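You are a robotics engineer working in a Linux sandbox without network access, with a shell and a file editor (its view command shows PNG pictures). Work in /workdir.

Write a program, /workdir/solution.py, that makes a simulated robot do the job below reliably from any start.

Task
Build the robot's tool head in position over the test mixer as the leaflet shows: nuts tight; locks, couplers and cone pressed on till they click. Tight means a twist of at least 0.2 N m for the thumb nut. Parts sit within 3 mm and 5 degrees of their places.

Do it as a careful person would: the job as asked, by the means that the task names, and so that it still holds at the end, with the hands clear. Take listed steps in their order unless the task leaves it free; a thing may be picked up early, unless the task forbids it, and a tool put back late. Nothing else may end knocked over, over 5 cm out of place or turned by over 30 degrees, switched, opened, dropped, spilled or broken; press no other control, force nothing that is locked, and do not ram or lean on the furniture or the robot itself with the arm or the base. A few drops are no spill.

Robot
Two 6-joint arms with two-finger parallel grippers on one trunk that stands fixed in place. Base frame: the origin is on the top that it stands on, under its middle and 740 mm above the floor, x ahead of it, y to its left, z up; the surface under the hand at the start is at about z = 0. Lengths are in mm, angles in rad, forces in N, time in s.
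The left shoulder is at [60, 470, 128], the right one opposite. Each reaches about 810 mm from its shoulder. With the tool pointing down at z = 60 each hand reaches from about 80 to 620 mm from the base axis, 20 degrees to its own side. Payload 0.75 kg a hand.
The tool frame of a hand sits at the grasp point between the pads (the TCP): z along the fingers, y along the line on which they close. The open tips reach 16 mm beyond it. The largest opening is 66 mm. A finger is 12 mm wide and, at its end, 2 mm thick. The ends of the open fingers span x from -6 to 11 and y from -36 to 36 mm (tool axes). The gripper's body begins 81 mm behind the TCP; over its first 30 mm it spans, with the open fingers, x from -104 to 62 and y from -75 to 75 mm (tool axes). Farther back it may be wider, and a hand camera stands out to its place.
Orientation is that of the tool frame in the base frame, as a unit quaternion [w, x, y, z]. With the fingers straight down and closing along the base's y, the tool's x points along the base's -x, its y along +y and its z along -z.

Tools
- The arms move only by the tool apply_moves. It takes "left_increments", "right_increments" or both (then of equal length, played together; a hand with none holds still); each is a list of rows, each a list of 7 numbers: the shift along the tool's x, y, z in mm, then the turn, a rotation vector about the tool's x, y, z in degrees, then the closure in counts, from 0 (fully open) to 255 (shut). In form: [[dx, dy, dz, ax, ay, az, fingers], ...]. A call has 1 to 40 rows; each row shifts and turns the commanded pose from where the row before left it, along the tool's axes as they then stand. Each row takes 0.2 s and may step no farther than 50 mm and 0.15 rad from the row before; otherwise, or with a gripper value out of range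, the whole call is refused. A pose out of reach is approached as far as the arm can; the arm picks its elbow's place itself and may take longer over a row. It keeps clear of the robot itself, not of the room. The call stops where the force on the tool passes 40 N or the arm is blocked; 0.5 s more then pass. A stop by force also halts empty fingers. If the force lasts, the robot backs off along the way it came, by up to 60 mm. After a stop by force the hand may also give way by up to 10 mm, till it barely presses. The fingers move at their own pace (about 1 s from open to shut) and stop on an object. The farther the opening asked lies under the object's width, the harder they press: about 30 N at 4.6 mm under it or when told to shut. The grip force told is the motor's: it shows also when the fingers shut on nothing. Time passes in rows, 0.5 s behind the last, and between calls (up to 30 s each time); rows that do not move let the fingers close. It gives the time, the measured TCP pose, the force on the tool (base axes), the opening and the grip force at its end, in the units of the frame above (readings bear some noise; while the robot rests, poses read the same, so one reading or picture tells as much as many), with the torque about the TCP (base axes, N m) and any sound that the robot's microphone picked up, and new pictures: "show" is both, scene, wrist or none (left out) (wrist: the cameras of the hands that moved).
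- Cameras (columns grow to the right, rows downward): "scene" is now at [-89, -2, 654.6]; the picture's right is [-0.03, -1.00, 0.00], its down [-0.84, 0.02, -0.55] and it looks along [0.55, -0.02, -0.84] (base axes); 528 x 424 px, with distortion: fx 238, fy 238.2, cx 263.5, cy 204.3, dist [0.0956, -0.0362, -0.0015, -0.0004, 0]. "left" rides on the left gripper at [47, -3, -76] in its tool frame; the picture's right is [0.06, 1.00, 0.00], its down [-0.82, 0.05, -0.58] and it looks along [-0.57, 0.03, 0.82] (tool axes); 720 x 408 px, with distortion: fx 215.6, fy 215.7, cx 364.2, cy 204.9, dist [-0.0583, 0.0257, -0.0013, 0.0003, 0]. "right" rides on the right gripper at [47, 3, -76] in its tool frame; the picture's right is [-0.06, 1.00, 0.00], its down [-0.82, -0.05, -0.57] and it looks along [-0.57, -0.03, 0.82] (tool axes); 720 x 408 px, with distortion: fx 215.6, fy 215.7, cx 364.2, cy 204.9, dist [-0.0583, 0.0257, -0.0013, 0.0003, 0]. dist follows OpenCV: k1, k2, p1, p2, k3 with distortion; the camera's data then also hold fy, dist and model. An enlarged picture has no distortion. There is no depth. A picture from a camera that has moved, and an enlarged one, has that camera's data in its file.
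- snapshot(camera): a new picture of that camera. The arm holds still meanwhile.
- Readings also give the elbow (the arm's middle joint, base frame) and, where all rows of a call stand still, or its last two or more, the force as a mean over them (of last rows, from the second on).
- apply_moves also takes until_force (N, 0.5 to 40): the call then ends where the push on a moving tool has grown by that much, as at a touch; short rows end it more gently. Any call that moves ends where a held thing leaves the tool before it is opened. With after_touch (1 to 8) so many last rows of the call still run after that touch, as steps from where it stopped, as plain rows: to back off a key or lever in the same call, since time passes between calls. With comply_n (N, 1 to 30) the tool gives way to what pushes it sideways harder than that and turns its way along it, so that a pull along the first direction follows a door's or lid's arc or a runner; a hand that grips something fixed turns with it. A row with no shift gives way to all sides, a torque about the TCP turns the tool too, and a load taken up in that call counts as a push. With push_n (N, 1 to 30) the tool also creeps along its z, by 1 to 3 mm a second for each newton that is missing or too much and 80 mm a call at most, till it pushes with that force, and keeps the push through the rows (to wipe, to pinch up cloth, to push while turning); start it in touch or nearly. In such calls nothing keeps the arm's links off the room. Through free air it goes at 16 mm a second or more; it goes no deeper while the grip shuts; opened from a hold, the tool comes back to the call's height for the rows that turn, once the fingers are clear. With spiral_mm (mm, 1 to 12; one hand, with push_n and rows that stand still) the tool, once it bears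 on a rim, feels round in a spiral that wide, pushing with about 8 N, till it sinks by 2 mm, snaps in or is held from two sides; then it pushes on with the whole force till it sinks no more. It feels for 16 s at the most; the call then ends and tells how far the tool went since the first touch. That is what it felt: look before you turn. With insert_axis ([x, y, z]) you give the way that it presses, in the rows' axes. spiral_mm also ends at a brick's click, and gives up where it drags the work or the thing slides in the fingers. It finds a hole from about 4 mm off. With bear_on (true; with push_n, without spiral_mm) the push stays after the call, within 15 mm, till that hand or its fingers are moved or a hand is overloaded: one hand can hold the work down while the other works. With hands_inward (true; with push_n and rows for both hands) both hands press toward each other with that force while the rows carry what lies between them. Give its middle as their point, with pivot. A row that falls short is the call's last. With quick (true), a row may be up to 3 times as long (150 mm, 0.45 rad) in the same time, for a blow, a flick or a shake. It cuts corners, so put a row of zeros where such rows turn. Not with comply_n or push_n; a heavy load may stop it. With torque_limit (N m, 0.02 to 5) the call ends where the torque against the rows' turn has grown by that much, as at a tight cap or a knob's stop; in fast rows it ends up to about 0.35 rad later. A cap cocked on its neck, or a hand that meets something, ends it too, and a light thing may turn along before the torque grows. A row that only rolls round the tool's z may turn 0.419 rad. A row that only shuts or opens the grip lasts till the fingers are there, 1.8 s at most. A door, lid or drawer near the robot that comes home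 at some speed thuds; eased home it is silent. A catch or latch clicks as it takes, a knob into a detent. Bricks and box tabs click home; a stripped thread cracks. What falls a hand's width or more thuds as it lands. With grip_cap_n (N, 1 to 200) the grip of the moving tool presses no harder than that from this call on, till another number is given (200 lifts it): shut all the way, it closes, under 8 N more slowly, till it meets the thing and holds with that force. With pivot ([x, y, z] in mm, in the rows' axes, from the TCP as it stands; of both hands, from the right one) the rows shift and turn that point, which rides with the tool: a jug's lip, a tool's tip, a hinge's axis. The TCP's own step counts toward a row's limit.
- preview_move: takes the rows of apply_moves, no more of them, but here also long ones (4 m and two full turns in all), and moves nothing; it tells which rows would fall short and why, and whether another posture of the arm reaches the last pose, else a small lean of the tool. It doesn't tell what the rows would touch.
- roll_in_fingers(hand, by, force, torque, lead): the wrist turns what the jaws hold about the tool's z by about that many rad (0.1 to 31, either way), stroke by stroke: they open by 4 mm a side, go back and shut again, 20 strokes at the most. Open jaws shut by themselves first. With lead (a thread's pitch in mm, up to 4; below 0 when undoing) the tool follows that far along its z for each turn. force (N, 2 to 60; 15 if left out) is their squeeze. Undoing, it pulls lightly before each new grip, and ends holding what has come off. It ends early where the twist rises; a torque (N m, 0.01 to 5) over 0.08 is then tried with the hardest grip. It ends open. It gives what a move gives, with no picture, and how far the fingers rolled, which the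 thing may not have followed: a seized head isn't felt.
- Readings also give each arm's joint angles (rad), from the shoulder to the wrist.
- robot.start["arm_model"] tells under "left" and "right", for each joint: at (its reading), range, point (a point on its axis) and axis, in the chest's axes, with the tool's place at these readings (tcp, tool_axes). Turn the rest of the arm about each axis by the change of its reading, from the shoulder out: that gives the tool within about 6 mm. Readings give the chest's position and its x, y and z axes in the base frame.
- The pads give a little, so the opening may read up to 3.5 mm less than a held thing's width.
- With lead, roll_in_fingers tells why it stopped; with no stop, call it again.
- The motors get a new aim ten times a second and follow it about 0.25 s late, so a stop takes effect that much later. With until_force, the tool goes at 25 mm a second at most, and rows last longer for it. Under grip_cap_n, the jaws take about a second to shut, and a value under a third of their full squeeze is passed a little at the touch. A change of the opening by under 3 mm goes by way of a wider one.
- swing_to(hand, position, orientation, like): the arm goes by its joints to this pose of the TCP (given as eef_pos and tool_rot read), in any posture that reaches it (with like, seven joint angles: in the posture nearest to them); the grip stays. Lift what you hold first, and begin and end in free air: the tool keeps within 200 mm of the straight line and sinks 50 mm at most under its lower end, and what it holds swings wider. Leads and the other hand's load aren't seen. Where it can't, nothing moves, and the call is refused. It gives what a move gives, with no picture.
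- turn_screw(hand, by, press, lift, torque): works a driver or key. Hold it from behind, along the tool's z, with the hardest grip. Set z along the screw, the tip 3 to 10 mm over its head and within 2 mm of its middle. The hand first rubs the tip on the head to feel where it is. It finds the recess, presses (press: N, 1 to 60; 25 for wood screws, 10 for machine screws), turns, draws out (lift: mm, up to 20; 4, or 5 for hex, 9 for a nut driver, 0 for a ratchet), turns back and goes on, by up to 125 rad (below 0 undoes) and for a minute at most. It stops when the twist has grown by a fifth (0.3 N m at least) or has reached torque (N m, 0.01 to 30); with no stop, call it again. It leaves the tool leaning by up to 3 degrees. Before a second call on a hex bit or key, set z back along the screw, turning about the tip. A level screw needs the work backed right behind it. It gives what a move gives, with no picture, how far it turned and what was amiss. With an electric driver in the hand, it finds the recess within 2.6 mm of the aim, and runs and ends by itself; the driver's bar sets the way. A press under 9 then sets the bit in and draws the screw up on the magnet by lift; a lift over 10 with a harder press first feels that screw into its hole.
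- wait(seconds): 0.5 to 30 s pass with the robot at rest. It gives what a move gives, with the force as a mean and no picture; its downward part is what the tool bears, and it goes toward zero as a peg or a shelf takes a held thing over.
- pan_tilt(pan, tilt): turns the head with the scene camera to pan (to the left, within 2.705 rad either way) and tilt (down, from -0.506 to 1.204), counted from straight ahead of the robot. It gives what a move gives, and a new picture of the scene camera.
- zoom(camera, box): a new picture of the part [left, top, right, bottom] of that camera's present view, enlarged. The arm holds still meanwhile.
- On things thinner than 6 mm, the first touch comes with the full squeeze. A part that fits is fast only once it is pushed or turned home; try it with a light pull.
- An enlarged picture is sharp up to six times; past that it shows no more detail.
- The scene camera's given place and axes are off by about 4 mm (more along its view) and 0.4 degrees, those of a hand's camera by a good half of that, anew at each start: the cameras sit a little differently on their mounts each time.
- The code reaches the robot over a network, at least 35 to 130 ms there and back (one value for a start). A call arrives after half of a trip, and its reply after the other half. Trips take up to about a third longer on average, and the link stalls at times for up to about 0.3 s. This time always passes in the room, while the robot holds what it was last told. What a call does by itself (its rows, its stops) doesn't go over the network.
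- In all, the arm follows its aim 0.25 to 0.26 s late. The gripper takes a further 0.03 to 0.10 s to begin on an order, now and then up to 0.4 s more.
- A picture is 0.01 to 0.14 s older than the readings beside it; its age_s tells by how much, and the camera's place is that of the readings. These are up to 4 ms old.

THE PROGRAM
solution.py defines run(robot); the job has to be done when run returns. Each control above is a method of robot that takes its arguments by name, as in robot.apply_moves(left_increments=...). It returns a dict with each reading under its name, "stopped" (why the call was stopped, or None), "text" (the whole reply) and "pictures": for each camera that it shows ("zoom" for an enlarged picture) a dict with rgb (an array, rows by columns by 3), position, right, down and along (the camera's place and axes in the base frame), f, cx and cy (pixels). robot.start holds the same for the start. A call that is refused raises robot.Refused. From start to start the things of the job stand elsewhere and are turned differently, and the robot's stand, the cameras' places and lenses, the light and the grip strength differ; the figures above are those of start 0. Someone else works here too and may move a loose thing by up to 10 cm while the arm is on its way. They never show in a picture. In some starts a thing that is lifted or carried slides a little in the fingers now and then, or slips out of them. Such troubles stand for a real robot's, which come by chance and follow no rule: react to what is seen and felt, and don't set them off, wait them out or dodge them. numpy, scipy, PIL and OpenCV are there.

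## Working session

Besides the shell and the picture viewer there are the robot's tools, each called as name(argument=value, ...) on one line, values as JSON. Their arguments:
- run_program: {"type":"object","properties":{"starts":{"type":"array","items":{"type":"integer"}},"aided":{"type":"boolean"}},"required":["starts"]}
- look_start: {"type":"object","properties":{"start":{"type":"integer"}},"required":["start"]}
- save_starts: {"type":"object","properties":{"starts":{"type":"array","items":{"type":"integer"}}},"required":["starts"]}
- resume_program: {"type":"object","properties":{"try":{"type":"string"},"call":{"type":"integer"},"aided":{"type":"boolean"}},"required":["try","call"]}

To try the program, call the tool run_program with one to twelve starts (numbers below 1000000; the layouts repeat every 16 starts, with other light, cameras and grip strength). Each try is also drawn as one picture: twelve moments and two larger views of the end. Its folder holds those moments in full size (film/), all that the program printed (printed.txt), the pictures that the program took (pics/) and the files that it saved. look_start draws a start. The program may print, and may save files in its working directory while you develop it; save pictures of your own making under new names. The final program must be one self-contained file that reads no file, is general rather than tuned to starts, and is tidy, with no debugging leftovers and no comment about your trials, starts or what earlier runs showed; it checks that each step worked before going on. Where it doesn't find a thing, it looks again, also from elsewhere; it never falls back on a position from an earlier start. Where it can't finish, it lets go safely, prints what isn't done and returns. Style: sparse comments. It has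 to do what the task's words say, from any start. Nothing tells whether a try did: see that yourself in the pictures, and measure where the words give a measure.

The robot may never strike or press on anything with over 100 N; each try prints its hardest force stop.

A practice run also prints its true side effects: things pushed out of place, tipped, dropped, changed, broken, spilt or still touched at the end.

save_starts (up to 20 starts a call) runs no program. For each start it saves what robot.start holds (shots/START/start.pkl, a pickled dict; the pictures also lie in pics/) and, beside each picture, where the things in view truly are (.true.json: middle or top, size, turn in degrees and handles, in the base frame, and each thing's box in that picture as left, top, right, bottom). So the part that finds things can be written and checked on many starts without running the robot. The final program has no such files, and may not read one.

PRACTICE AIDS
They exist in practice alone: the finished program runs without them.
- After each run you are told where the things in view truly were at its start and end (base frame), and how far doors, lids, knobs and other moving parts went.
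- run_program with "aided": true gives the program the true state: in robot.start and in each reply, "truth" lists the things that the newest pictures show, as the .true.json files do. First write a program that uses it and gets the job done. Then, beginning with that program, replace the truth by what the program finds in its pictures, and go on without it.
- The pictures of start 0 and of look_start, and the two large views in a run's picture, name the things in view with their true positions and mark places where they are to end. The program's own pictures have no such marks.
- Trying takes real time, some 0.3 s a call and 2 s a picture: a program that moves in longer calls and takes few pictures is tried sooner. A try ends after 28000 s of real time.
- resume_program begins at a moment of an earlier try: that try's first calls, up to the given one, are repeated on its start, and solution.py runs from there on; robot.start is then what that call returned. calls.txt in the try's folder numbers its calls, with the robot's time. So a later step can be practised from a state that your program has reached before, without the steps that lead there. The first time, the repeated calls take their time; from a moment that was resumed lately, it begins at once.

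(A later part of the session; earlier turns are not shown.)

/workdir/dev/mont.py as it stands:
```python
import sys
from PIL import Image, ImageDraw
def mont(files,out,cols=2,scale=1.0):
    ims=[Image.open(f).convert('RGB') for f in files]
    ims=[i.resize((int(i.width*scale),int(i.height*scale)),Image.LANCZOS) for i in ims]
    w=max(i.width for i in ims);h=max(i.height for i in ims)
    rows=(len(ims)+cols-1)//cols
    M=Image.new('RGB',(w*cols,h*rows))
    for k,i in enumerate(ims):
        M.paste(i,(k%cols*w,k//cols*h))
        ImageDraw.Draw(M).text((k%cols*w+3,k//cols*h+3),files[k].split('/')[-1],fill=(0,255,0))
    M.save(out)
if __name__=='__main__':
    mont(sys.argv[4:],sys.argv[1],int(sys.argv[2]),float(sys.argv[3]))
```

```bash
cd /workdir; ls; ls dev runs; wc -l dev/*.py; cat dev/vis.py
```

```text
dev
pics
runs
shots
solution.py
start0
dev:
__pycache__
arm0.py
ba.py
cams.pkl
draw.py
geo0.py
geo1.py
kin.py
m.png
m2.png
m3.png
mont.py
rec.py
t1.py
t2.py
t3.py
t4.py
t5.py
t6.py
views9.pkl
vis.py

runs:
002_start1
003_start0
004_start0
005_start0
006_start0
007_start0
008_start0
008_start16
009_start0
009_start16
010_start0
010_start1
010_start2
010_start3
   31 dev/arm0.py
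   72 dev/ba.py
   19 dev/draw.py
   35 dev/geo0.py
   19 dev/geo1.py
   24 dev/kin.py
   14 dev/mont.py
   39 dev/rec.py
   21 dev/t1.py
   29 dev/t2.py
   21 dev/t3.py
   38 dev/t4.py
   21 dev/t5.py
   22 dev/t6.py
  312 dev/vis.py
  717 total
import cv2
import numpy as np
from scipy.spatial.transform import Rotation

inv = np.linalg.inv
norm = np.linalg.norm


# ---------------------------------------------------------------- poses

def pose(p=(0, 0, 0), R=np.eye(3)):
    T = np.eye(4)
    T[:3, :3], T[:3, 3] = R, p
    return T


def spin(v):
    return Rotation.from_rotvec(v).as_matrix()


def turn_of(R):
    return Rotation.from_matrix(R[:3, :3]).as_rotvec()


def about_z(degrees):
    return spin([0, 0, np.radians(degrees)])


def yaw_of(T):
    return np.degrees(np.arctan2(T[1, 0] - T[0, 1], T[0, 0] + T[1, 1]))


def twist(v):
    return pose(v[:3], spin(v[3:]))


def twist_of(T):
    return np.r_[T[:3, 3], turn_of(T)]


def carry(T, P):
    return np.asarray(P, float) @ T[:3, :3].T + T[:3, 3]


def spread(mm, degrees):
    return np.r_[np.broadcast_to(mm, 3), np.radians(np.broadcast_to(degrees, 3))]


# ---------------------------------------------------------------- shapes

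def block(x, y, sx, sy, z0, z1, soft=0.0):
    return 'block', np.array([x, y, (z0 + z1) / 2]), np.array([sx, sy, z1 - z0]) / 2, soft


def rod(x, y, d, z0, z1, top=None, soft=0.0):
    return 'rod', np.array([x, y, (z0 + z1) / 2]), np.array([d, top or d, z1 - z0]) / 2, soft


def ring(x, y, d, z):
    return 'ring', np.array([x, y, z], float), np.array([d, d, 0]) / 2, 0.0


def patch(x, y, z, sx, sy, sz=0):
    return 'patch', np.array([x, y, z], float), np.array([sx, sy, sz]) / 2, 0.0


def wire(a, b):
    return 'wire', (np.array(a) + b) / 2, (np.array(b) - a) / 2, 0.0


def outline(shape, eye, step):
    """Points on the edges of a shape that face the eye, and the edges' directions."""
    P, D = [], []

    def line(a, b):
        n = max(2, int(norm(b - a) / step))
        P.append(a + np.outer((np.arange(n) + 0.5) / n, b - a))
        D.append(np.tile((b - a) / norm(b - a), (n, 1)))

    def arc(c, r, mid, half):
        n = max(6, int(2 * half * r / step))
        a = mid + half * (2 * (np.arange(n) + 0.5) / n - 1)
        P.append(c + r * np.c_[np.cos(a), np.sin(a), 0 * a])
        D.append(np.c_[-np.sin(a), np.cos(a), 0 * a])

    for kind, c, h, soft in shape:
        e = eye - c
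        if kind in ('block', 'patch'):
            h = h - 0.3 * soft
            for k, i, j in ((0, 1, 2), (1, 2, 0), (2, 0, 1)):
                for si in (-1, 1)[:2 if h[i] else 1]:
                    for sj in (-1, 1)[:2 if h[j] else 1]:
                        if h[k] and (kind == 'patch' or si * e[i] > h[i] or sj * e[j] > h[j]):
                            a = np.zeros(3)
                            a[i], a[j] = si * h[i], sj * h[j]
                            line(c + a - np.eye(3)[k] * h[k], c + a + np.eye(3)[k] * h[k])
        elif kind == 'wire':
            line(c - h, c + h)
        elif kind == 'ring':
            arc(c, h[0], 0, np.pi)
        else:
            mid = np.arctan2(e[1], e[0])
            reach = (h[0] + h[1]) / 2 + e[2] * (h[1] - h[0]) / (2 * h[2])
            half = np.arccos(np.clip(reach / np.hypot(e[0], e[1]), -1, 1))
            for r, s in ((h[0], -1), (h[1], 1)):
                width = np.pi if s * e[2] > h[2] else half
                if width > 0.2:
                    arc(c + [0, 0, s * (h[2] - 0.3 * soft)], r - 0.3 * soft, mid, width)
            for a in (mid - half, mid + half) if 0.2 < half < 3 else ():
                out = np.array([np.cos(a), np.sin(a), 0])
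                line(c + h[0] * out - [0, 0, h[2] - soft], c + h[1] * out + [0, 0, h[2] - soft])
    return np.vstack(P), np.vstack(D)


def hidden(P, eye, shape, grow=-0.45):
    """Which points the solids of a shape hide from the eye."""
    out = np.zeros(len(P), bool)
    D = eye - P
    D[np.abs(D) < 1e-9] = 1e-9
    for kind, c, h, soft in shape:
        if kind not in ('block', 'rod'):
            continue
        Q = P - c
        h = np.maximum(h + grow - 0.3 * soft, 0.05)
        a, b = (-h - Q) / D, (h - Q) / D
        near, far = np.minimum(a, b), np.maximum(a, b)
        if kind == 'block':
            near, far = near.max(1), far.min(1)
        else:
            dd, qd = (D[:, :2] ** 2).sum(1), (Q[:, :2] * D[:, :2]).sum(1)
            root = np.sqrt(np.maximum(qd ** 2 - dd * ((Q[:, :2] ** 2).sum(1) - h[:2].min() ** 2), 0))
            near = np.maximum(near[:, 2], (-qd - root) / dd)
            far = np.minimum(far[:, 2], (-qd + root) / dd)
        out |= (np.maximum(near, 0) < np.minimum(far, 1))
    return out


# ---------------------------------------------------------------- pictures

class Picture:
    def __init__(self, data):
        self.rgb = np.ascontiguousarray(data['rgb'])
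        self.f, self.c = float(data['f']), np.array([data['cx'], data['cy']], float)
        self.size = np.array(self.rgb.shape[1::-1])
        if data.get('dist') is not None:
            K = np.array([[self.f, 0, self.c[0]], [0, self.f, self.c[1]], [0, 0, 1]])
            self.rgb = cv2.undistort(self.rgb, K, np.array(data['dist'], float))
        axes = np.c_[data['right'], data['down'], data['along']]
        self.read = pose(data['position'], Rotation.from_matrix(axes).as_matrix())
        self.cam = self.read
        self.tone = np.log(self.rgb.astype(np.float32) + 25)
        self.mask = np.zeros(self.rgb.shape[:2], bool)
        self.blurred = {}

    def smooth(self, sigma):
        if sigma not in self.blurred:
            self.blurred[sigma] = cv2.GaussianBlur(self.tone, (0, 0), sigma)
        return self.blurred[sigma]

    def project(self, P):
        Q = carry(inv(self.cam), P)
        return self.f * Q[..., :2] / np.maximum(Q[..., 2:], 1) + self.c

    def on_level(self, uv, z):
        d = self.cam[:3, :3] @ np.r_[(np.asarray(uv) - self.c) / self.f, 1]
        return self.cam[:3, 3] + d * (z - self.cam[2, 3]) / d[2]

    def scale(self, p):
        return self.f / norm(p - self.cam[:3, 3])

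    def clear(self, uv, margin=3):
        ok = ((uv > margin) & (uv < self.size - 1 - margin)).all(1)
        u, v = uv[ok].round().astype(int).T
        ok[ok] = ~self.mask[v, u]
        return ok

    def edges(self, things, others=(), pixels=5):
        """The visible edge points of placed shapes, and their directions."""
        eye = self.cam[:3, 3]
        Ps, Ds = [], []
        for shape, T in things:
            P, D = outline(shape, carry(inv(T), eye), max(0.6, pixels / self.scale(T[:3, 3])))
            Ps.append(carry(T, P))
            Ds.append(D @ T[:3, :3].T)
        P, D = np.vstack(Ps), np.vstack(Ds)
        keep = ((P - eye) @ self.cam[:3, 2] > 20) & (np.abs(self.project(P) - self.size / 2) < self.size / 2 + 60).all(1)
        P, D = P[keep], D[keep]
        for shape, T in [*things, *others]:
            keep = ~hidden(carry(inv(T), P), carry(inv(T), eye), shape)
            P, D = P[keep], D[keep]
        return P, D

    def normals(self, P, D):
        uv = self.project(P)
        t = self.project(P + 0.1 * D) - uv
        t /= norm(t, axis=1, keepdims=True) + 1e-9
        return uv, np.c_[-t[:, 1], t[:, 0]]

    def nearest_edge(self, uv, n, reach):
        """How far along each normal the likeliest edge lies, and how distinct it is."""
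        step = max(0.5, reach / 6)
        s = np.arange(-15, 16) * step
        tone = self.smooth(0.8 if step < 1 else 1.4 if step < 2 else 2.2)
        line = 0
        for side in (-2, 0, 2):
            at = (uv + side * n[:, ::-1] * [1, -1])[:, None] + s[:, None] * n[:, None]
            line = line + cv2.remap(tone, at.astype(np.float32), None, cv2.INTER_LINEAR,
                                    borderMode=cv2.BORDER_REPLICATE) / 3
        g = norm(line[:, 2:] - line[:, :-2], axis=2) / (2 * min(step, 1.5))
        mid, before, after = g[:, 1:-1], g[:, :-2], g[:, 2:]
        strength = np.where((mid >= before) & (mid > after), mid ** 2 / (mid ** 2 + 0.03 ** 2), 0)
        rank = strength * mid ** 0.25 * np.exp(-0.5 * (s[2:-2] / reach) ** 2)
        i, k = np.arange(len(uv)), rank.argmax(1)
        bend = np.minimum(before[i, k] - 2 * mid[i, k] + after[i, k], -1e-9)
        return s[2:-2][k] + step * np.clip(0.5 * (before[i, k] - after[i, k]) / bend, -1, 1), strength[i, k]


class Fit:
    def __init__(self, move, score, count, cov):
        self.move, self.score, self.count, self.cov = move, score, count, cov


def shifts(pic, P, D, reach, tolerance, most):
    """The picture shifts, within reach, that lay the most edge points on like edges."""
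    cell = max(1.0, tolerance / 1.5)
    small = cv2.resize(pic.smooth(0.8), None, fx=1 / cell, fy=1 / cell, interpolation=cv2.INTER_AREA)
    gx, gy = cv2.Scharr(small, -1, 1, 0) / 32, cv2.Scharr(small, -1, 0, 1) / 32
    blind = cv2.resize(pic.mask.astype(np.float32), small.shape[1::-1]) > 0
    total = (gx ** 2 + gy ** 2).sum(2)
    r = int(reach / cell) + 1
    uv, n = pic.normals(P, D)
    at = ((uv + 0.5) / cell).astype(int)
    kind = np.round(np.arctan2(n[:, 1], n[:, 0]) / np.pi * 8).astype(int) % 8
    inside = ((at >= -r) & (at < np.array(small.shape[1::-1]) + r)).all(1)
    score = np.zeros((2 * r + 1, 2 * r + 1), np.float32)
    for k in range(8):
        g = ((gx * np.cos(k * np.pi / 8) + gy * np.sin(k * np.pi / 8)) ** 2).sum(2)
        like = g / (g + 0.05 ** 2) * (g / (total + 1e-9)) ** 3
        like[blind] = 0.15
        like = np.pad(cv2.GaussianBlur(like, (0, 0), 0.8), 2 * r, constant_values=0.15)
        for u, v in at[inside & (kind == k)] + r:
            score += like[v:v + 2 * r + 1, u:u + 2 * r + 1]
    peaks = np.argwhere(score == cv2.dilate(score, np.ones((5, 5))))
    peaks = peaks[np.argsort(-score[tuple(peaks.T)])[:most]]
    return (peaks[:, ::-1] - r) * cell


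def align(pic, things, others, frame, sigma, search=0.0, reach=1.5, guesses=(np.zeros(6),)):
    """The rigid move that lays the things' edges on the picture.

    sigma says how far they may be off along and about the axes of frame; search and reach are in mm.
    """
    P0, D0 = pic.edges(things, others)
    if len(P0) < 15:
        return Fit(np.eye(4), 0.0, 0, np.diag(sigma ** 2))
    scale = pic.scale(np.median(P0, 0))
    back = inv(frame)

    def move_of(x):
        return frame @ twist(x) @ back

    def slopes(P):
        Q = carry(inv(pic.cam), P)
        A = np.zeros((len(P), 2, 3))
        A[:, 0, 0] = A[:, 1, 1] = 1
        A[:, :, 2] = -Q[:, :2] / Q[:, 2:]
        A = (A * (pic.f / Q[:, 2])[:, None, None]) @ (pic.cam[:3, :3].T @ frame[:3, :3])
        return np.concatenate([A, np.cross(carry(back, P)[:, None], A)], 2)

    def refine(x, reaches, P0, D0):
        H, score, count = np.diag(sigma ** -2.0), 0.0, 0
        for px in reaches:
            M = move_of(x)
            P, D = carry(M, P0), D0 @ M[:3, :3].T
            uv, n = pic.normals(P, D)
            ok = pic.clear(uv)
            if ok.sum() < 15:
                return x, 0.0, 0, H
            off, strength = pic.nearest_edge(uv[ok], n[ok], px)
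            J = np.einsum('ni,nij->nj', n[ok], slopes(P[ok]))
            noise, dx = max(1.5, 0.6 * px) * np.sqrt(max(1, ok.sum() / 60)), np.zeros(6)
            for _ in range(4):
                w = strength / (1 + ((off - J @ dx) / (0.5 * px)) ** 2) ** 2 / noise ** 2
                H = (J.T * w) @ J + np.diag(sigma ** -2.0)
                dx = np.linalg.solve(H, (J.T * w) @ off - x / sigma ** 2)
            x = x + dx
            near = np.exp(-0.5 * ((off - J @ dx) / max(1.2, 0.25 * scale)) ** 2)
            score, count = float((strength * near).mean()), int(ok.sum())
        return x, score, count, H

    starts = []
    for x in guesses:
        if not search:
            starts.append(x)
            continue
        M = move_of(x)
        P, D = carry(M, P0), D0 @ M[:3, :3].T
        A = slopes(P).mean(0) * sigma
        gain = sigma[:, None] * np.linalg.pinv(A, 1e-3)
        starts += [x + gain @ d for d in shifts(pic, P, D, search * scale, reach * scale, 3)]
    if search:
        starts.append(guesses[0])
    fine = max(1.5, 0.3 * scale)
    ladder = np.geomspace(max(reach * scale, fine), fine, 7)
    thin = slice(None, None, len(P0) // 350 + 1)
    tried = [refine(x, ladder, P0[thin], D0[thin]) for x in starts]
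    most = max(t[2] for t in tried) or 1
    x = max(tried, key=lambda t: t[1] * (t[2] / most) ** 0.5 * np.exp(-0.01 * ((t[0] / sigma) ** 2).sum()))[0]
    M = move_of(x)
    P, D = pic.edges([(shape, M @ T) for shape, T in things], others)
    x, score, count, H = refine(x, [1.5 * fine, fine, fine], carry(inv(M), P), D @ M[:3, :3])
    return Fit(move_of(x), score, count, inv(H))
```

```bash
cd /workdir; cat dev/kin.py dev/arm0.py dev/geo0.py dev/geo1.py dev/rec.py dev/draw.py; cat solution.py
```

```text
from vis import *
def read_pose(r,h):
    w,x,y,z=r[h+'_tool_rot']
    return pose(r[h+'_eef_pos'],Rotation.from_quat([x,y,z,w]).as_matrix())
class Chain:
    def __init__(s,start,h):
        m=start['arm_model'][h]; k=[0,1,3,4,5,6]; c=np.array(start['chest position'])
        s.at=np.array(m['at'])[k]; s.range=np.array(m['range'])[k]
        s.point=np.array(m['point'])[k]+c; s.axis=np.array(m['axis'])[k]
        s.axis/=norm(s.axis,axis=1,keepdims=True)
        s.tool=pose(m['tcp']+c,Rotation.from_matrix(np.array(m['tool_axes']).T).as_matrix())
    def forward(s,q):
        T=np.eye(4);A=[];P=[]
        for R,p,a in zip(spin(s.axis*(q-s.at)[:,None]),s.point,s.axis):
            A.append(T[:3,:3]@a);P.append(carry(T,p)); T=T@pose(p-R@p,R)
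        T=T@s.tool;A=np.array(A)
        return T,np.vstack([np.cross(A,T[:3,3]-P).T,A.T])
    def inverse(s,T,q):
        for _ in range(30):
            F,J=s.forward(q); e=np.r_[T[:3,3]-F[:3,3],turn_of(T[:3,:3]@F[:3,:3].T)]
            d=np.linalg.solve(J,e); q=q+d*min(1,0.4/np.abs(d).max())
            if np.abs(d).max()<1e-6: break
        return q
def joints(r,h): return np.array(r[h+'_joint angles'])[[0,1,3,4,5,6]]
from kin import *
DOWN=np.diag([-1.,1,-1])
def tool(yaw,lean): return about_z(yaw)@spin([0,-np.radians(lean),0])@DOWN
def between(A,B,t): return pose(A[:3,3]+t*(B[:3,3]-A[:3,3]),A[:3,:3]@spin(t*turn_of(inv(A)@B)))
class Arm:
    def __init__(s,robot,side):
        s.robot,s.side=robot,side; s.chain=Chain(robot.start,side); s.grip=0
        s.hi=np.array([3,-2.5,-1,2,4,3.5])*1e-3; s.lo=np.array([-2,-33,-17,-3,-2.5,-1])*1e-3
        s.note(robot.start); s.cmd=s.read
    def note(s,r):
        s.read=read_pose(r,s.side); s.q=s.chain.inverse(s.read,joints(r,s.side)); s.r=r
    def swing(s,T):
        x,y,z,w=Rotation.from_matrix(T[:3,:3]).as_quat()
        s.note(s.robot.swing_to(hand=s.side,position=list(T[:3,3]),orientation=[w,x,y,z])); s.cmd=T
    def send(s,poses,hold,**kw):
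        rows=[]
        for T in poses:
            e=twist_of(inv(s.cmd)@T); rows.append([*e[:3],*np.degrees(e[3:]),s.grip]); s.cmd=T
        s.note(s.robot.apply_moves(**{s.side+'_increments':rows+[[0]*6+[s.grip]]*hold},**kw))
    def go(s,T,step=25,hold=1,k=15,gain=0.7):
        n=int(max(norm(T[:3,3]-s.read[:3,3])/step,norm(turn_of(inv(s.read)@T))/0.1))+1
        q=s.q; lead=s.chain.inverse(s.cmd,q)-q; out=[]
        for i in range(1,n+1):
            q2=s.chain.inverse(between(s.read,T,i/n),q); dq=q2-q; q=q2
            lead=np.clip(lead+k*dq,s.lo,s.hi); out.append(s.chain.forward(q+lead)[0])
        s.send(out,hold)
        seen=q+lead-s.q
        s.hi=np.where((lead>=s.hi)|(seen>s.hi),s.hi+gain*(seen-s.hi),s.hi)
        s.lo=np.where((lead<=s.lo)|(seen<s.lo),s.lo+gain*(seen-s.lo),s.lo)
        s.lo=np.minimum(s.lo,s.hi-0.001)
        return s.read[:3,3]-T[:3,3],np.degrees(turn_of(s.read@inv(T)))
from vis import *
G=dict(
dock=dict(bx=120,by=220,bz=8,px=40,py=22,pz=90,pin=8,pinz=112,pp=82,cup=50,cupz=44,cupi=37.5,bore=33,borez=41.5,mx=-43,msx=24,msy=68,mz=40,ax=0,asx=58,asy=64,az=14,sx=53,sy=103,sd=7.5,sz=10,si=3),
tray=dict(bx=120,by=200,bz=6,tx=0,ty=15,tsx=90,tsy=160,tz=20,sx=53,sy=93,sd=7.5,sz=8,si=3),
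plate=dict(sx=52,sy=192,z=10,hp=82,hd=9.5,sp=48,sd=6,sz=86,lp=24,lx=17,ly=9.5),
body=dict(sx=60,sy=120,z0=14,z=34,fx=52,fy=24,fp=48,hp=48,hd=8,ox=21.5,oy=20,od=16,oi=12,bx=21.5,bd=12.5,bi=8.5,ly=72,lz=24,lh=15),
bar=dict(sx=24,sy=124,z=8,hp=48,hd=7.5,pd=12,pz=20,pt=10),
vial=dict(d=32,cd=35,cz=52,z=62,b0=34,b1=44),
lock=dict(d=18,z=18),
sleeve=dict(d=18,z=20,hd=7.5),
nut=dict(d=27,z0=4,z=14,hd=6.5,td=24),
cone=dict(d=36,z1=16,c0=20,c1=14,z=32,b0=6,b1=10),
finger=dict(hx=28,hy=13,hz=47,z=57,bx=16,by=8),
sensor=dict(d=14,z0=14,z=33,hd=7,sd=11),
coupler=dict(d0=15,z0=8,z1=16,d=14,z=27,hd=6,sd=7),
)
S=(-1,1)
def shape(n,g):
    class o: pass
    o.__dict__
    g=type('g',(),g)
    if n=='dock': return [block(0,0,g.bx,g.by,0,g.bz,1),*[q for s in S for q in(block(0,s*g.pp,g.px,g.py,g.bz,g.pz,1),rod(0,s*g.pp,g.pin,g.pz,g.pinz,soft=2))],rod(0,0,g.cup,g.az,g.cupz),ring(0,0,g.cupi,g.cupz),block(g.mx,0,g.msx,g.msy,g.bz,g.mz,1.5),block(g.ax,0,g.asx,g.asy,g.bz,g.az,1),*[q for a in S for b in S for q in(ring(a*g.sx,b*g.sy,g.sd,g.sz-1),ring(a*g.sx,b*g.sy,g.si,g.sz))]]
    if n=='tray': return [block(0,0,g.bx,g.by,0,g.bz,1),block(g.tx,g.ty,g.tsx,g.tsy,g.bz,g.tz),*[q for a in S for b in S for q in(ring(a*g.sx,b*g.sy,g.sd,g.sz-1),ring(a*g.sx,b*g.sy,g.si,g.sz))]]
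    if n=='plate': return [block(0,0,g.sx,g.sy,0,g.z),*[q for s in S for q in(ring(0,s*g.hp,g.hd,g.z),rod(0,s*g.sp,g.sd,g.z,g.sz,soft=1.5),patch(0,s*g.lp,g.z,g.lx,g.ly))]]
    if n=='body': return [block(0,0,g.sx,g.sy,g.z0,g.z),patch(-g.sx/2,0,g.lz,0,g.ly,g.lh),*[q for s in S for q in(block(0,s*g.fp,g.fx,g.fy,0,g.z0),ring(0,s*g.hp,g.hd,g.z),ring(g.ox,s*g.oy,g.od,g.z),ring(g.ox,s*g.oy,g.oi,g.z),ring(-g.bx,s*g.oy,g.bd,g.z),ring(-g.bx,s*g.oy,g.bi,g.z))]]
    if n=='bar': return [block(0,0,g.sx,g.sy,0,g.z),*[ring(0,s*g.hp,g.hd,g.z) for s in S],rod(0,0,g.pd,g.z,g.pz,top=g.pt)]
    if n=='vial': return [rod(0,0,g.d,0,g.b0),rod(0,0,g.d,g.b1,g.cz),rod(0,0,g.d,g.b0,g.b1),rod(0,0,g.cd,g.cz,g.z,soft=1)]
    if n=='lock': return [rod(0,0,g.d,0,g.z,soft=1.5)]
    if n=='sleeve': return [rod(0,0,g.d,0,g.z),ring(0,0,g.hd,g.z)]
    if n=='nut': return [rod(0,0,g.d,g.z0,g.z,soft=1),ring(0,0,g.hd,g.z),ring(0,0,g.td,g.z)]
    if n=='cone': return [rod(0,0,g.d,0,g.b0),rod(0,0,g.d,g.b0,g.b1),rod(0,0,g.d,g.b1,g.z1,soft=1),rod(0,0,g.c0,g.z1,g.z,top=g.c1,soft=1)]
    if n=='finger': return [block(0,0,g.hx,g.hy,g.hz,g.z,1),block(0,0,g.bx,g.by,0,g.hz)]
    if n=='sensor': return [rod(0,0,g.d,g.z0,g.z,soft=1.5),ring(0,0,g.hd,g.z),rod(0,0,g.sd,0,g.z0)]
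    if n=='coupler': return [rod(0,0,g.d0,g.z0,g.z1,soft=0.5),rod(0,0,g.d,g.z1,g.z,soft=1.5),ring(0,0,g.hd,g.z),rod(0,0,g.sd,0,g.z0)]
PL=[('dock',(292,-50,0),0),('tray',(295,-310,0),0),('plate',(370,206,0),-5),('body',(264,251,0),-5),('bar',(459,194,0),2),('vial',(157,101,0),0),('lock',(417,-146,0),0),('lock',(415,-317,0),0),('sleeve',(162,383,0),0),('sleeve',(387,334,0),0),('nut',(231,-458,0),0),('nut',(323,-507,0),0),('cone',(383,-428,0),0),('finger',(265,-235,6),0),('finger',(265,-290,6),0),('sensor',(325,-235,6),0),('sensor',(325,-290,6),0),('coupler',(265,-355,12),0),('coupler',(325,-355,12),0)]
from geo0 import *
G['dock'].update(bx=120,by=220,bz=9.5,px=40,py=22,pz=93.3,pin=8,pinz=116,pp=82,cup=50.4,cupz=48,cupi=37.2,mx=-43.6,msx=25.4,msy=68.4,mz=42.7,ax=0,asx=62,asy=64.5,az=15,sx=53,sy=103,sd=7,sz=12,si=2.5)
G['tray'].update(bx=120.4,by=200.4,bz=5.8,tz=19.7,sd=7,sz=7.8,si=2.6)
G['plate'].update(hd=8.7,sd=5.9,lp=23.5,lx=16.8,ly=9)
G['body'].update(z0=14,hd=7,ox=21.8,oi=12.2,bx=21.1,bd=12,bi=8.1,ly=70,lz=23.3,lh=16)
G['bar'].update(z=8,hd=7.1,pt=9.5)
G['vial'].update(d=31,cz=53,b0=36,b1=44)
G['nut'].update(d=25.5,z0=3.5)
G['cone'].update(d=38,z1=16,c0=21,c1=15,z=32,b0=6,b1=10)
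G['finger'].update(hy=14,hz=46,bx=15.6,by=7.7)
G['sensor'].update(z0=14,hd=7.2,sd=11.5)
G['coupler'].update(z0=8.2,z1=15.6,d=13.8,hd=5.2)
PL[0]=('dock',(290,-50,0),0);PL[2]=('plate',(369.9,205.5,0),-5.1);PL[3]=('body',(263.5,251.3,0),-4.9);PL[4]=('bar',(459.3,193.8,0),2.3)
def finger_mask(pic,tool,w):
    V=[(-1,-1,17),(11.5,-1,17),(-1,3,17),(11.5,3,17),(17,15,-14),(-24,5,-50),(30,3,-45),(30,27,-45),(-22,5,-70),(30,27,-70)]
    m=np.zeros(pic.mask.shape,np.uint8)
    for s in(-1,1):
        uv=pic.project(carry(tool,[(x,s*(w/2+y),z) for x,y,z in V])); cv2.fillConvexPoly(m,cv2.convexHull(uv.astype(np.int32)),1)
    pic.mask=cv2.dilate(m,np.ones((9,9)))>0
"""Development recorder: logs every call of the robot with its reply."""
import pickle, time
class Rec:
    def __init__(s,robot):
        s._r=robot; s.start=robot.start; s.Refused=robot.Refused; s.n=0
        s.f=open('log.pkl','wb'); s.put('start',{},robot.start)
    def put(s,name,kw,r):
        r=dict(r)
        r['pictures']={c:{k:v for k,v in p.items() if k!='rgb'} for c,p in (r.get('pictures') or {}).items()}
        pickle.dump((name,kw,r),s.f); s.f.flush()
    def note(s,tag,**kw):
        pickle.dump(('note',dict(kw,tag=tag),{}),s.f); s.f.flush()
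    def __getattr__(s,name):
        fn=getattr(s._r,name)
        def call(**kw):
            r=fn(**kw); s.n+=1; s.put(name,kw,r); return r
        return call
def load(d):
    import glob, numpy as np
    from PIL import Image
    out=[]
    with open(d+'/log.pkl','rb') as f:
        while True:
            try: out.append(pickle.load(f))
            except EOFError: break
    files=sorted(glob.glob(d+'/pics/*.png'),key=lambda p:(int(p.split('/')[-1].split('_')[0]),p))
    groups={}
    for p in files: groups.setdefault(int(p.split('/')[-1].split('_')[0]),{})[p.split('_')[-1][:-4]]=p
    it=iter(groups.values())
    for name,kw,r in out:
        if r.get('pictures'):
            g=next(it,None)
            if g is None: break
            for c,p in r['pictures'].items(): p['file']=g[c]
    return out
def rgb(p):
    import numpy as np
    from PIL import Image
    return dict(p,rgb=np.array(Image.open(p['file']).convert('RGB')))
import cv2, numpy as np
def overlay(pic,groups,scale=2,crop=None):
    im=cv2.resize(pic.rgb,None,fx=scale,fy=scale,interpolation=cv2.INTER_CUBIC)
    im=(255*(im/255.)**0.75).astype(np.uint8)
    cols=[(0,255,0),(255,0,255),(255,255,0)]
    for g,(things,others) in enumerate(groups):
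        if not things: continue
        P,D=pic.edges(things,others,4)
        uv=pic.project(P); ok=pic.clear(uv)
        for u,v in (uv[ok]+0.5)*scale-0.5:
            cv2.circle(im,(int(round(u*16)),int(round(v*16))),12,cols[g%3],-1,cv2.LINE_AA,4)
    return im
def sheet(ims,out,cols=2,labels=None):
    h=max(i.shape[0] for i in ims);w=max(i.shape[1] for i in ims)
    M=np.zeros((h*((len(ims)+cols-1)//cols),w*cols,3),np.uint8)
    for k,i in enumerate(ims):
        M[k//cols*h:k//cols*h+i.shape[0],k%cols*w:k%cols*w+i.shape[1]]=i
        if labels: cv2.putText(M,str(labels[k]),(k%cols*w+4,k//cols*h+14),0,0.45,(255,255,0),1,cv2.LINE_AA)
    cv2.imwrite(out,M[...,::-1])
import numpy as np, os, sys, time
sys.path.insert(0,'/workdir/dev')
from rec import Rec
from arm0 import *
np.set_printoptions(linewidth=200,suppress=True,precision=1)
def run(robot):
    t0=time.time()
    robot=Rec(robot); rng=np.random.default_rng(1)
    L,R=Arm(robot,'left'),Arm(robot,'right')
    L.swing(pose([250,500,280],DOWN)); R.swing(pose([250,-300,280],DOWN))
    T=pose([290,-80,190],tool(90,0)); R.go(T)
    # plain monotonic steps
    q=R.chain.inverse(R.cmd,R.q); q0=R.q
    for sg in (1,-1):
        for i in range(16):
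            q=q+sg*np.array([1,1.5,1.5,2,2,2])*1e-3*(1 if sg>0 else 1.5)
            R.send([R.chain.forward(q)[0]],1); print('step',sg,(q-R.q)*1e3,(R.q-q0)*1e3,R.read[:3,3],R.r['right_wrist_force'])
    for arm,base in ((R,pose([290,-80,190],tool(90,0))),(L,pose([290,-80,200],tool(-90,30)))):
        arm.go(pose([0,0,20])@base)
        for trial in range(3):
            T=pose(np.r_[rng.normal(0,3,2),0])@base
            for it in range(6):
                e,a=arm.go(T); print(arm.side,trial,it,e,a,arm.hi*1e3,arm.lo*1e3)
            for it in range(6):
                e,a=arm.go(pose([0,0,-3*(it+1)])@T); print('   down',e,a,arm.hi*1e3,arm.lo*1e3)
        arm.go(pose([250,500 if arm is L else -500,280],DOWN))
    print('time',time.time()-t0)
```

View /workdir/start0/pics/000_scene.png

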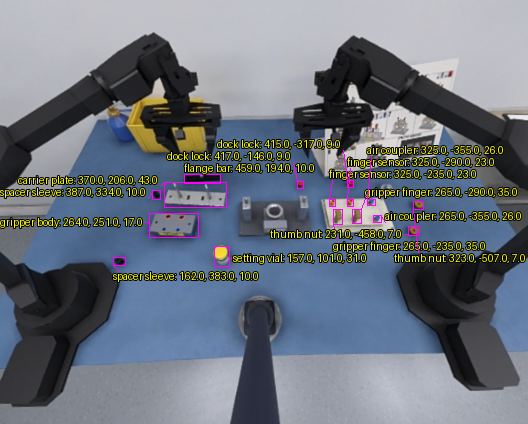

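```bash
cd /workdir; ls runs/007_start0 runs/007_start0/pics | head -120; cat dev/t6.py; ls shots/0 shots/0/pics; ls runs/003_start0/pics
```

```text
runs/007_start0:
calls.txt
film
film.png
log.pkl
pics
printed.txt
solution.py

runs/007_start0/pics:
000_left.json
000_left.png
000_right.json
000_right.png
000_scene.json
000_scene.png
003_scene.json
003_scene.png
004_zoom.json
004_zoom.png
005_zoom.json
005_zoom.png
006_zoom.json
006_zoom.png
007_zoom.json
007_zoom.png
008_zoom.json
008_zoom.png
009_zoom.json
009_zoom.png
010_zoom.json
010_zoom.png
011_zoom.json
011_zoom.png
012_zoom.json
012_zoom.png
013_zoom.json
013_zoom.png
016_right.json
016_right.png
017_zoom.json
017_zoom.png
021_right.json
021_right.png
022_zoom.json
022_zoom.png
026_right.json
026_right.png
027_zoom.json
027_zoom.png
030_right.json
030_right.png
031_zoom.json
031_zoom.png
035_right.json
035_right.png
036_zoom.json
036_zoom.png
040_right.json
040_right.png
041_zoom.json
041_zoom.png
044_right.json
044_right.png
045_zoom.json
045_zoom.png
049_right.json
049_right.png
050_zoom.json
050_zoom.png
055_left.json
055_left.png
056_zoom.json
056_zoom.png
059_left.json
059_left.png
060_zoom.json
060_zoom.png
064_left.json
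064_left.png
065_zoom.json
065_zoom.png
069_left.json
069_left.png
070_zoom.json
070_zoom.png
import sys,pickle; sys.path.insert(0,'dev')
import rec
from kin import *
from scipy.optimize import least_squares
np.set_printoptions(linewidth=200,suppress=True,precision=2)
V=pickle.load(open('dev/views9.pkl','rb'))
for d in ('runs/009_start0','runs/009_start16'):
  st=rec.load(d)[0][2]
  for h in ('right','left'):
    ch=Chain(st,h); vs=[v for v in V if v['d']==d and v['h']==h and v['score']>0.7]
    mount=np.mean([twist_of(inv(v['T'])@v['read']) for v in vs],0); print(d,h,'given mount',mount[:3],np.std([twist_of(inv(v['T'])@v['read']) for v in vs],0)*[1,1,1,57,57,57])
    def model(x,v):
        F,J=ch.forward(v['q'])
        Jm=J[2]+np.cross(J[3:].T,-90*F[:3,2])[:,2]
        dq=x[:6]*0.01+x[6:12]*Jm*1e-4
        return pose(J[:3]@dq)@pose(v['T'][:3,3],spin(J[3:]@dq)@v['T'][:3,:3])@inv(v['T'])@v['read']@twist(x[12:18]*[1,1,1,.002,.002,.002])
    def res(x,v): return twist_of(inv(v['cam'])@model(x,v))
    for use in (0,1):
        def f(x): return np.r_[np.concatenate([np.linalg.cholesky(inv(v['cov']+np.diag(spread(.2,.05)**2))).T@res(x,v) for v in vs]),x[:6]/3,x[6:12]*(1 if use else 1000),x[12:]/2]
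        r=least_squares(f,np.zeros(18)); x=r.x
        E=np.array([twist_of(inv(v['cam']@inv(v['read'])@v['T'])@model(x,v)@inv(v['read'])@v['T']) for v in vs])
        print('  off deg',x[:6]*.573,'flex',x[6:12],'cam',twist(mount)[:3,:3]@x[12:15],x[15:]*.115,'\n     resid at tcp',E.std(0)*[1,1,1,57,57,57],np.abs(E).max(0)*[1,1,1,57,57,57])
shots/0:
pics
start.pkl

shots/0/pics:
000_left.json
000_left.png
000_left.true.json
000_right.json
000_right.png
000_right.true.json
000_scene.json
000_scene.png
000_scene.true.json
000_left.json
000_left.png
000_right.json
000_right.png
000_scene.json
000_scene.png
001_left.json
001_left.png
001_right.json
001_right.png
001_scene.json
001_scene.png
002_scene.json
002_scene.png
003_zoom.json
003_zoom.png
004_scene.json
004_scene.png
005_zoom.json
005_zoom.png
006_zoom.json
006_zoom.png
007_zoom.json
007_zoom.png
008_zoom.json
008_zoom.png
```

```bash
cd /workdir; P=runs/007_start0/pics; python3 dev/mont.py dev/m.png 2 1 $P/017_zoom.png $P/022_zoom.png $P/027_zoom.png $P/031_zoom.png $P/036_zoom.png $P/041_zoom.png; python3 dev/mont.py dev/m2.png 2 1 $P/045_zoom.png $P/050_zoom.png $P/056_zoom.png $P/060_zoom.png $P/065_zoom.png $P/070_zoom.png; cat runs/003_start0/calls.txt | cut -c1-150; cat runs/006_start0/calls.txt | cut -c1-150
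```

```text
1 2.2 s apply_moves
2 3.6 s pan_tilt
3 3.6 s zoom
4 5.0 s pan_tilt
5 5.0 s zoom
6 5.1 s zoom
7 5.1 s zoom
8 5.2 s zoom
1 1.0 s swing_to
2 1.8 s apply_moves
3 2.5 s apply_moves
4 3.3 s apply_moves
5 4.0 s apply_moves
6 4.8 s apply_moves
7 5.6 s apply_moves
8 6.3 s apply_moves
9 7.1 s apply_moves
10 7.8 s apply_moves
11 8.6 s apply_moves
12 9.3 s apply_moves
13 10.1 s apply_moves
14 10.8 s apply_moves
15 11.6 s apply_moves
16 12.4 s apply_moves
17 13.1 s apply_moves
18 13.9 s apply_moves
19 14.6 s apply_moves
20 15.4 s apply_moves
21 16.1 s apply_moves
22 16.9 s apply_moves
23 17.6 s apply_moves
24 18.4 s apply_moves
25 19.1 s apply_moves
26 19.9 s apply_moves
27 20.6 s apply_moves
28 21.4 s apply_moves
29 22.2 s apply_moves
30 22.9 s apply_moves
31 23.7 s apply_moves
32 24.4 s apply_moves
33 25.2 s apply_moves
34 25.9 s apply_moves
35 26.7 s apply_moves
36 27.4 s apply_moves
37 28.2 s apply_moves
38 28.9 s apply_moves
39 29.7 s apply_moves
40 30.4 s apply_moves
41 31.2 s apply_moves
42 31.9 s apply_moves
43 32.7 s apply_moves
44 33.5 s apply_moves
45 34.2 s apply_moves
46 35.0 s apply_moves
47 35.7 s apply_moves
48 37.3 s wait
49 38.3 s apply_moves
50 39.8 s wait
51 40.6 s apply_moves
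52 42.1 s wait
53 42.9 s apply_moves
54 44.4 s wait
55 46.4 s swing_to
56 48.9 s swing_to
57 49.0 s snapshot
58 49.0 s zoom
59 50.9 s swing_to
60 51.0 s snapshot
61 51.0 s zoom
62 53.0 s swing_to
63 53.0 s snapshot
64 53.1 s zoom
```

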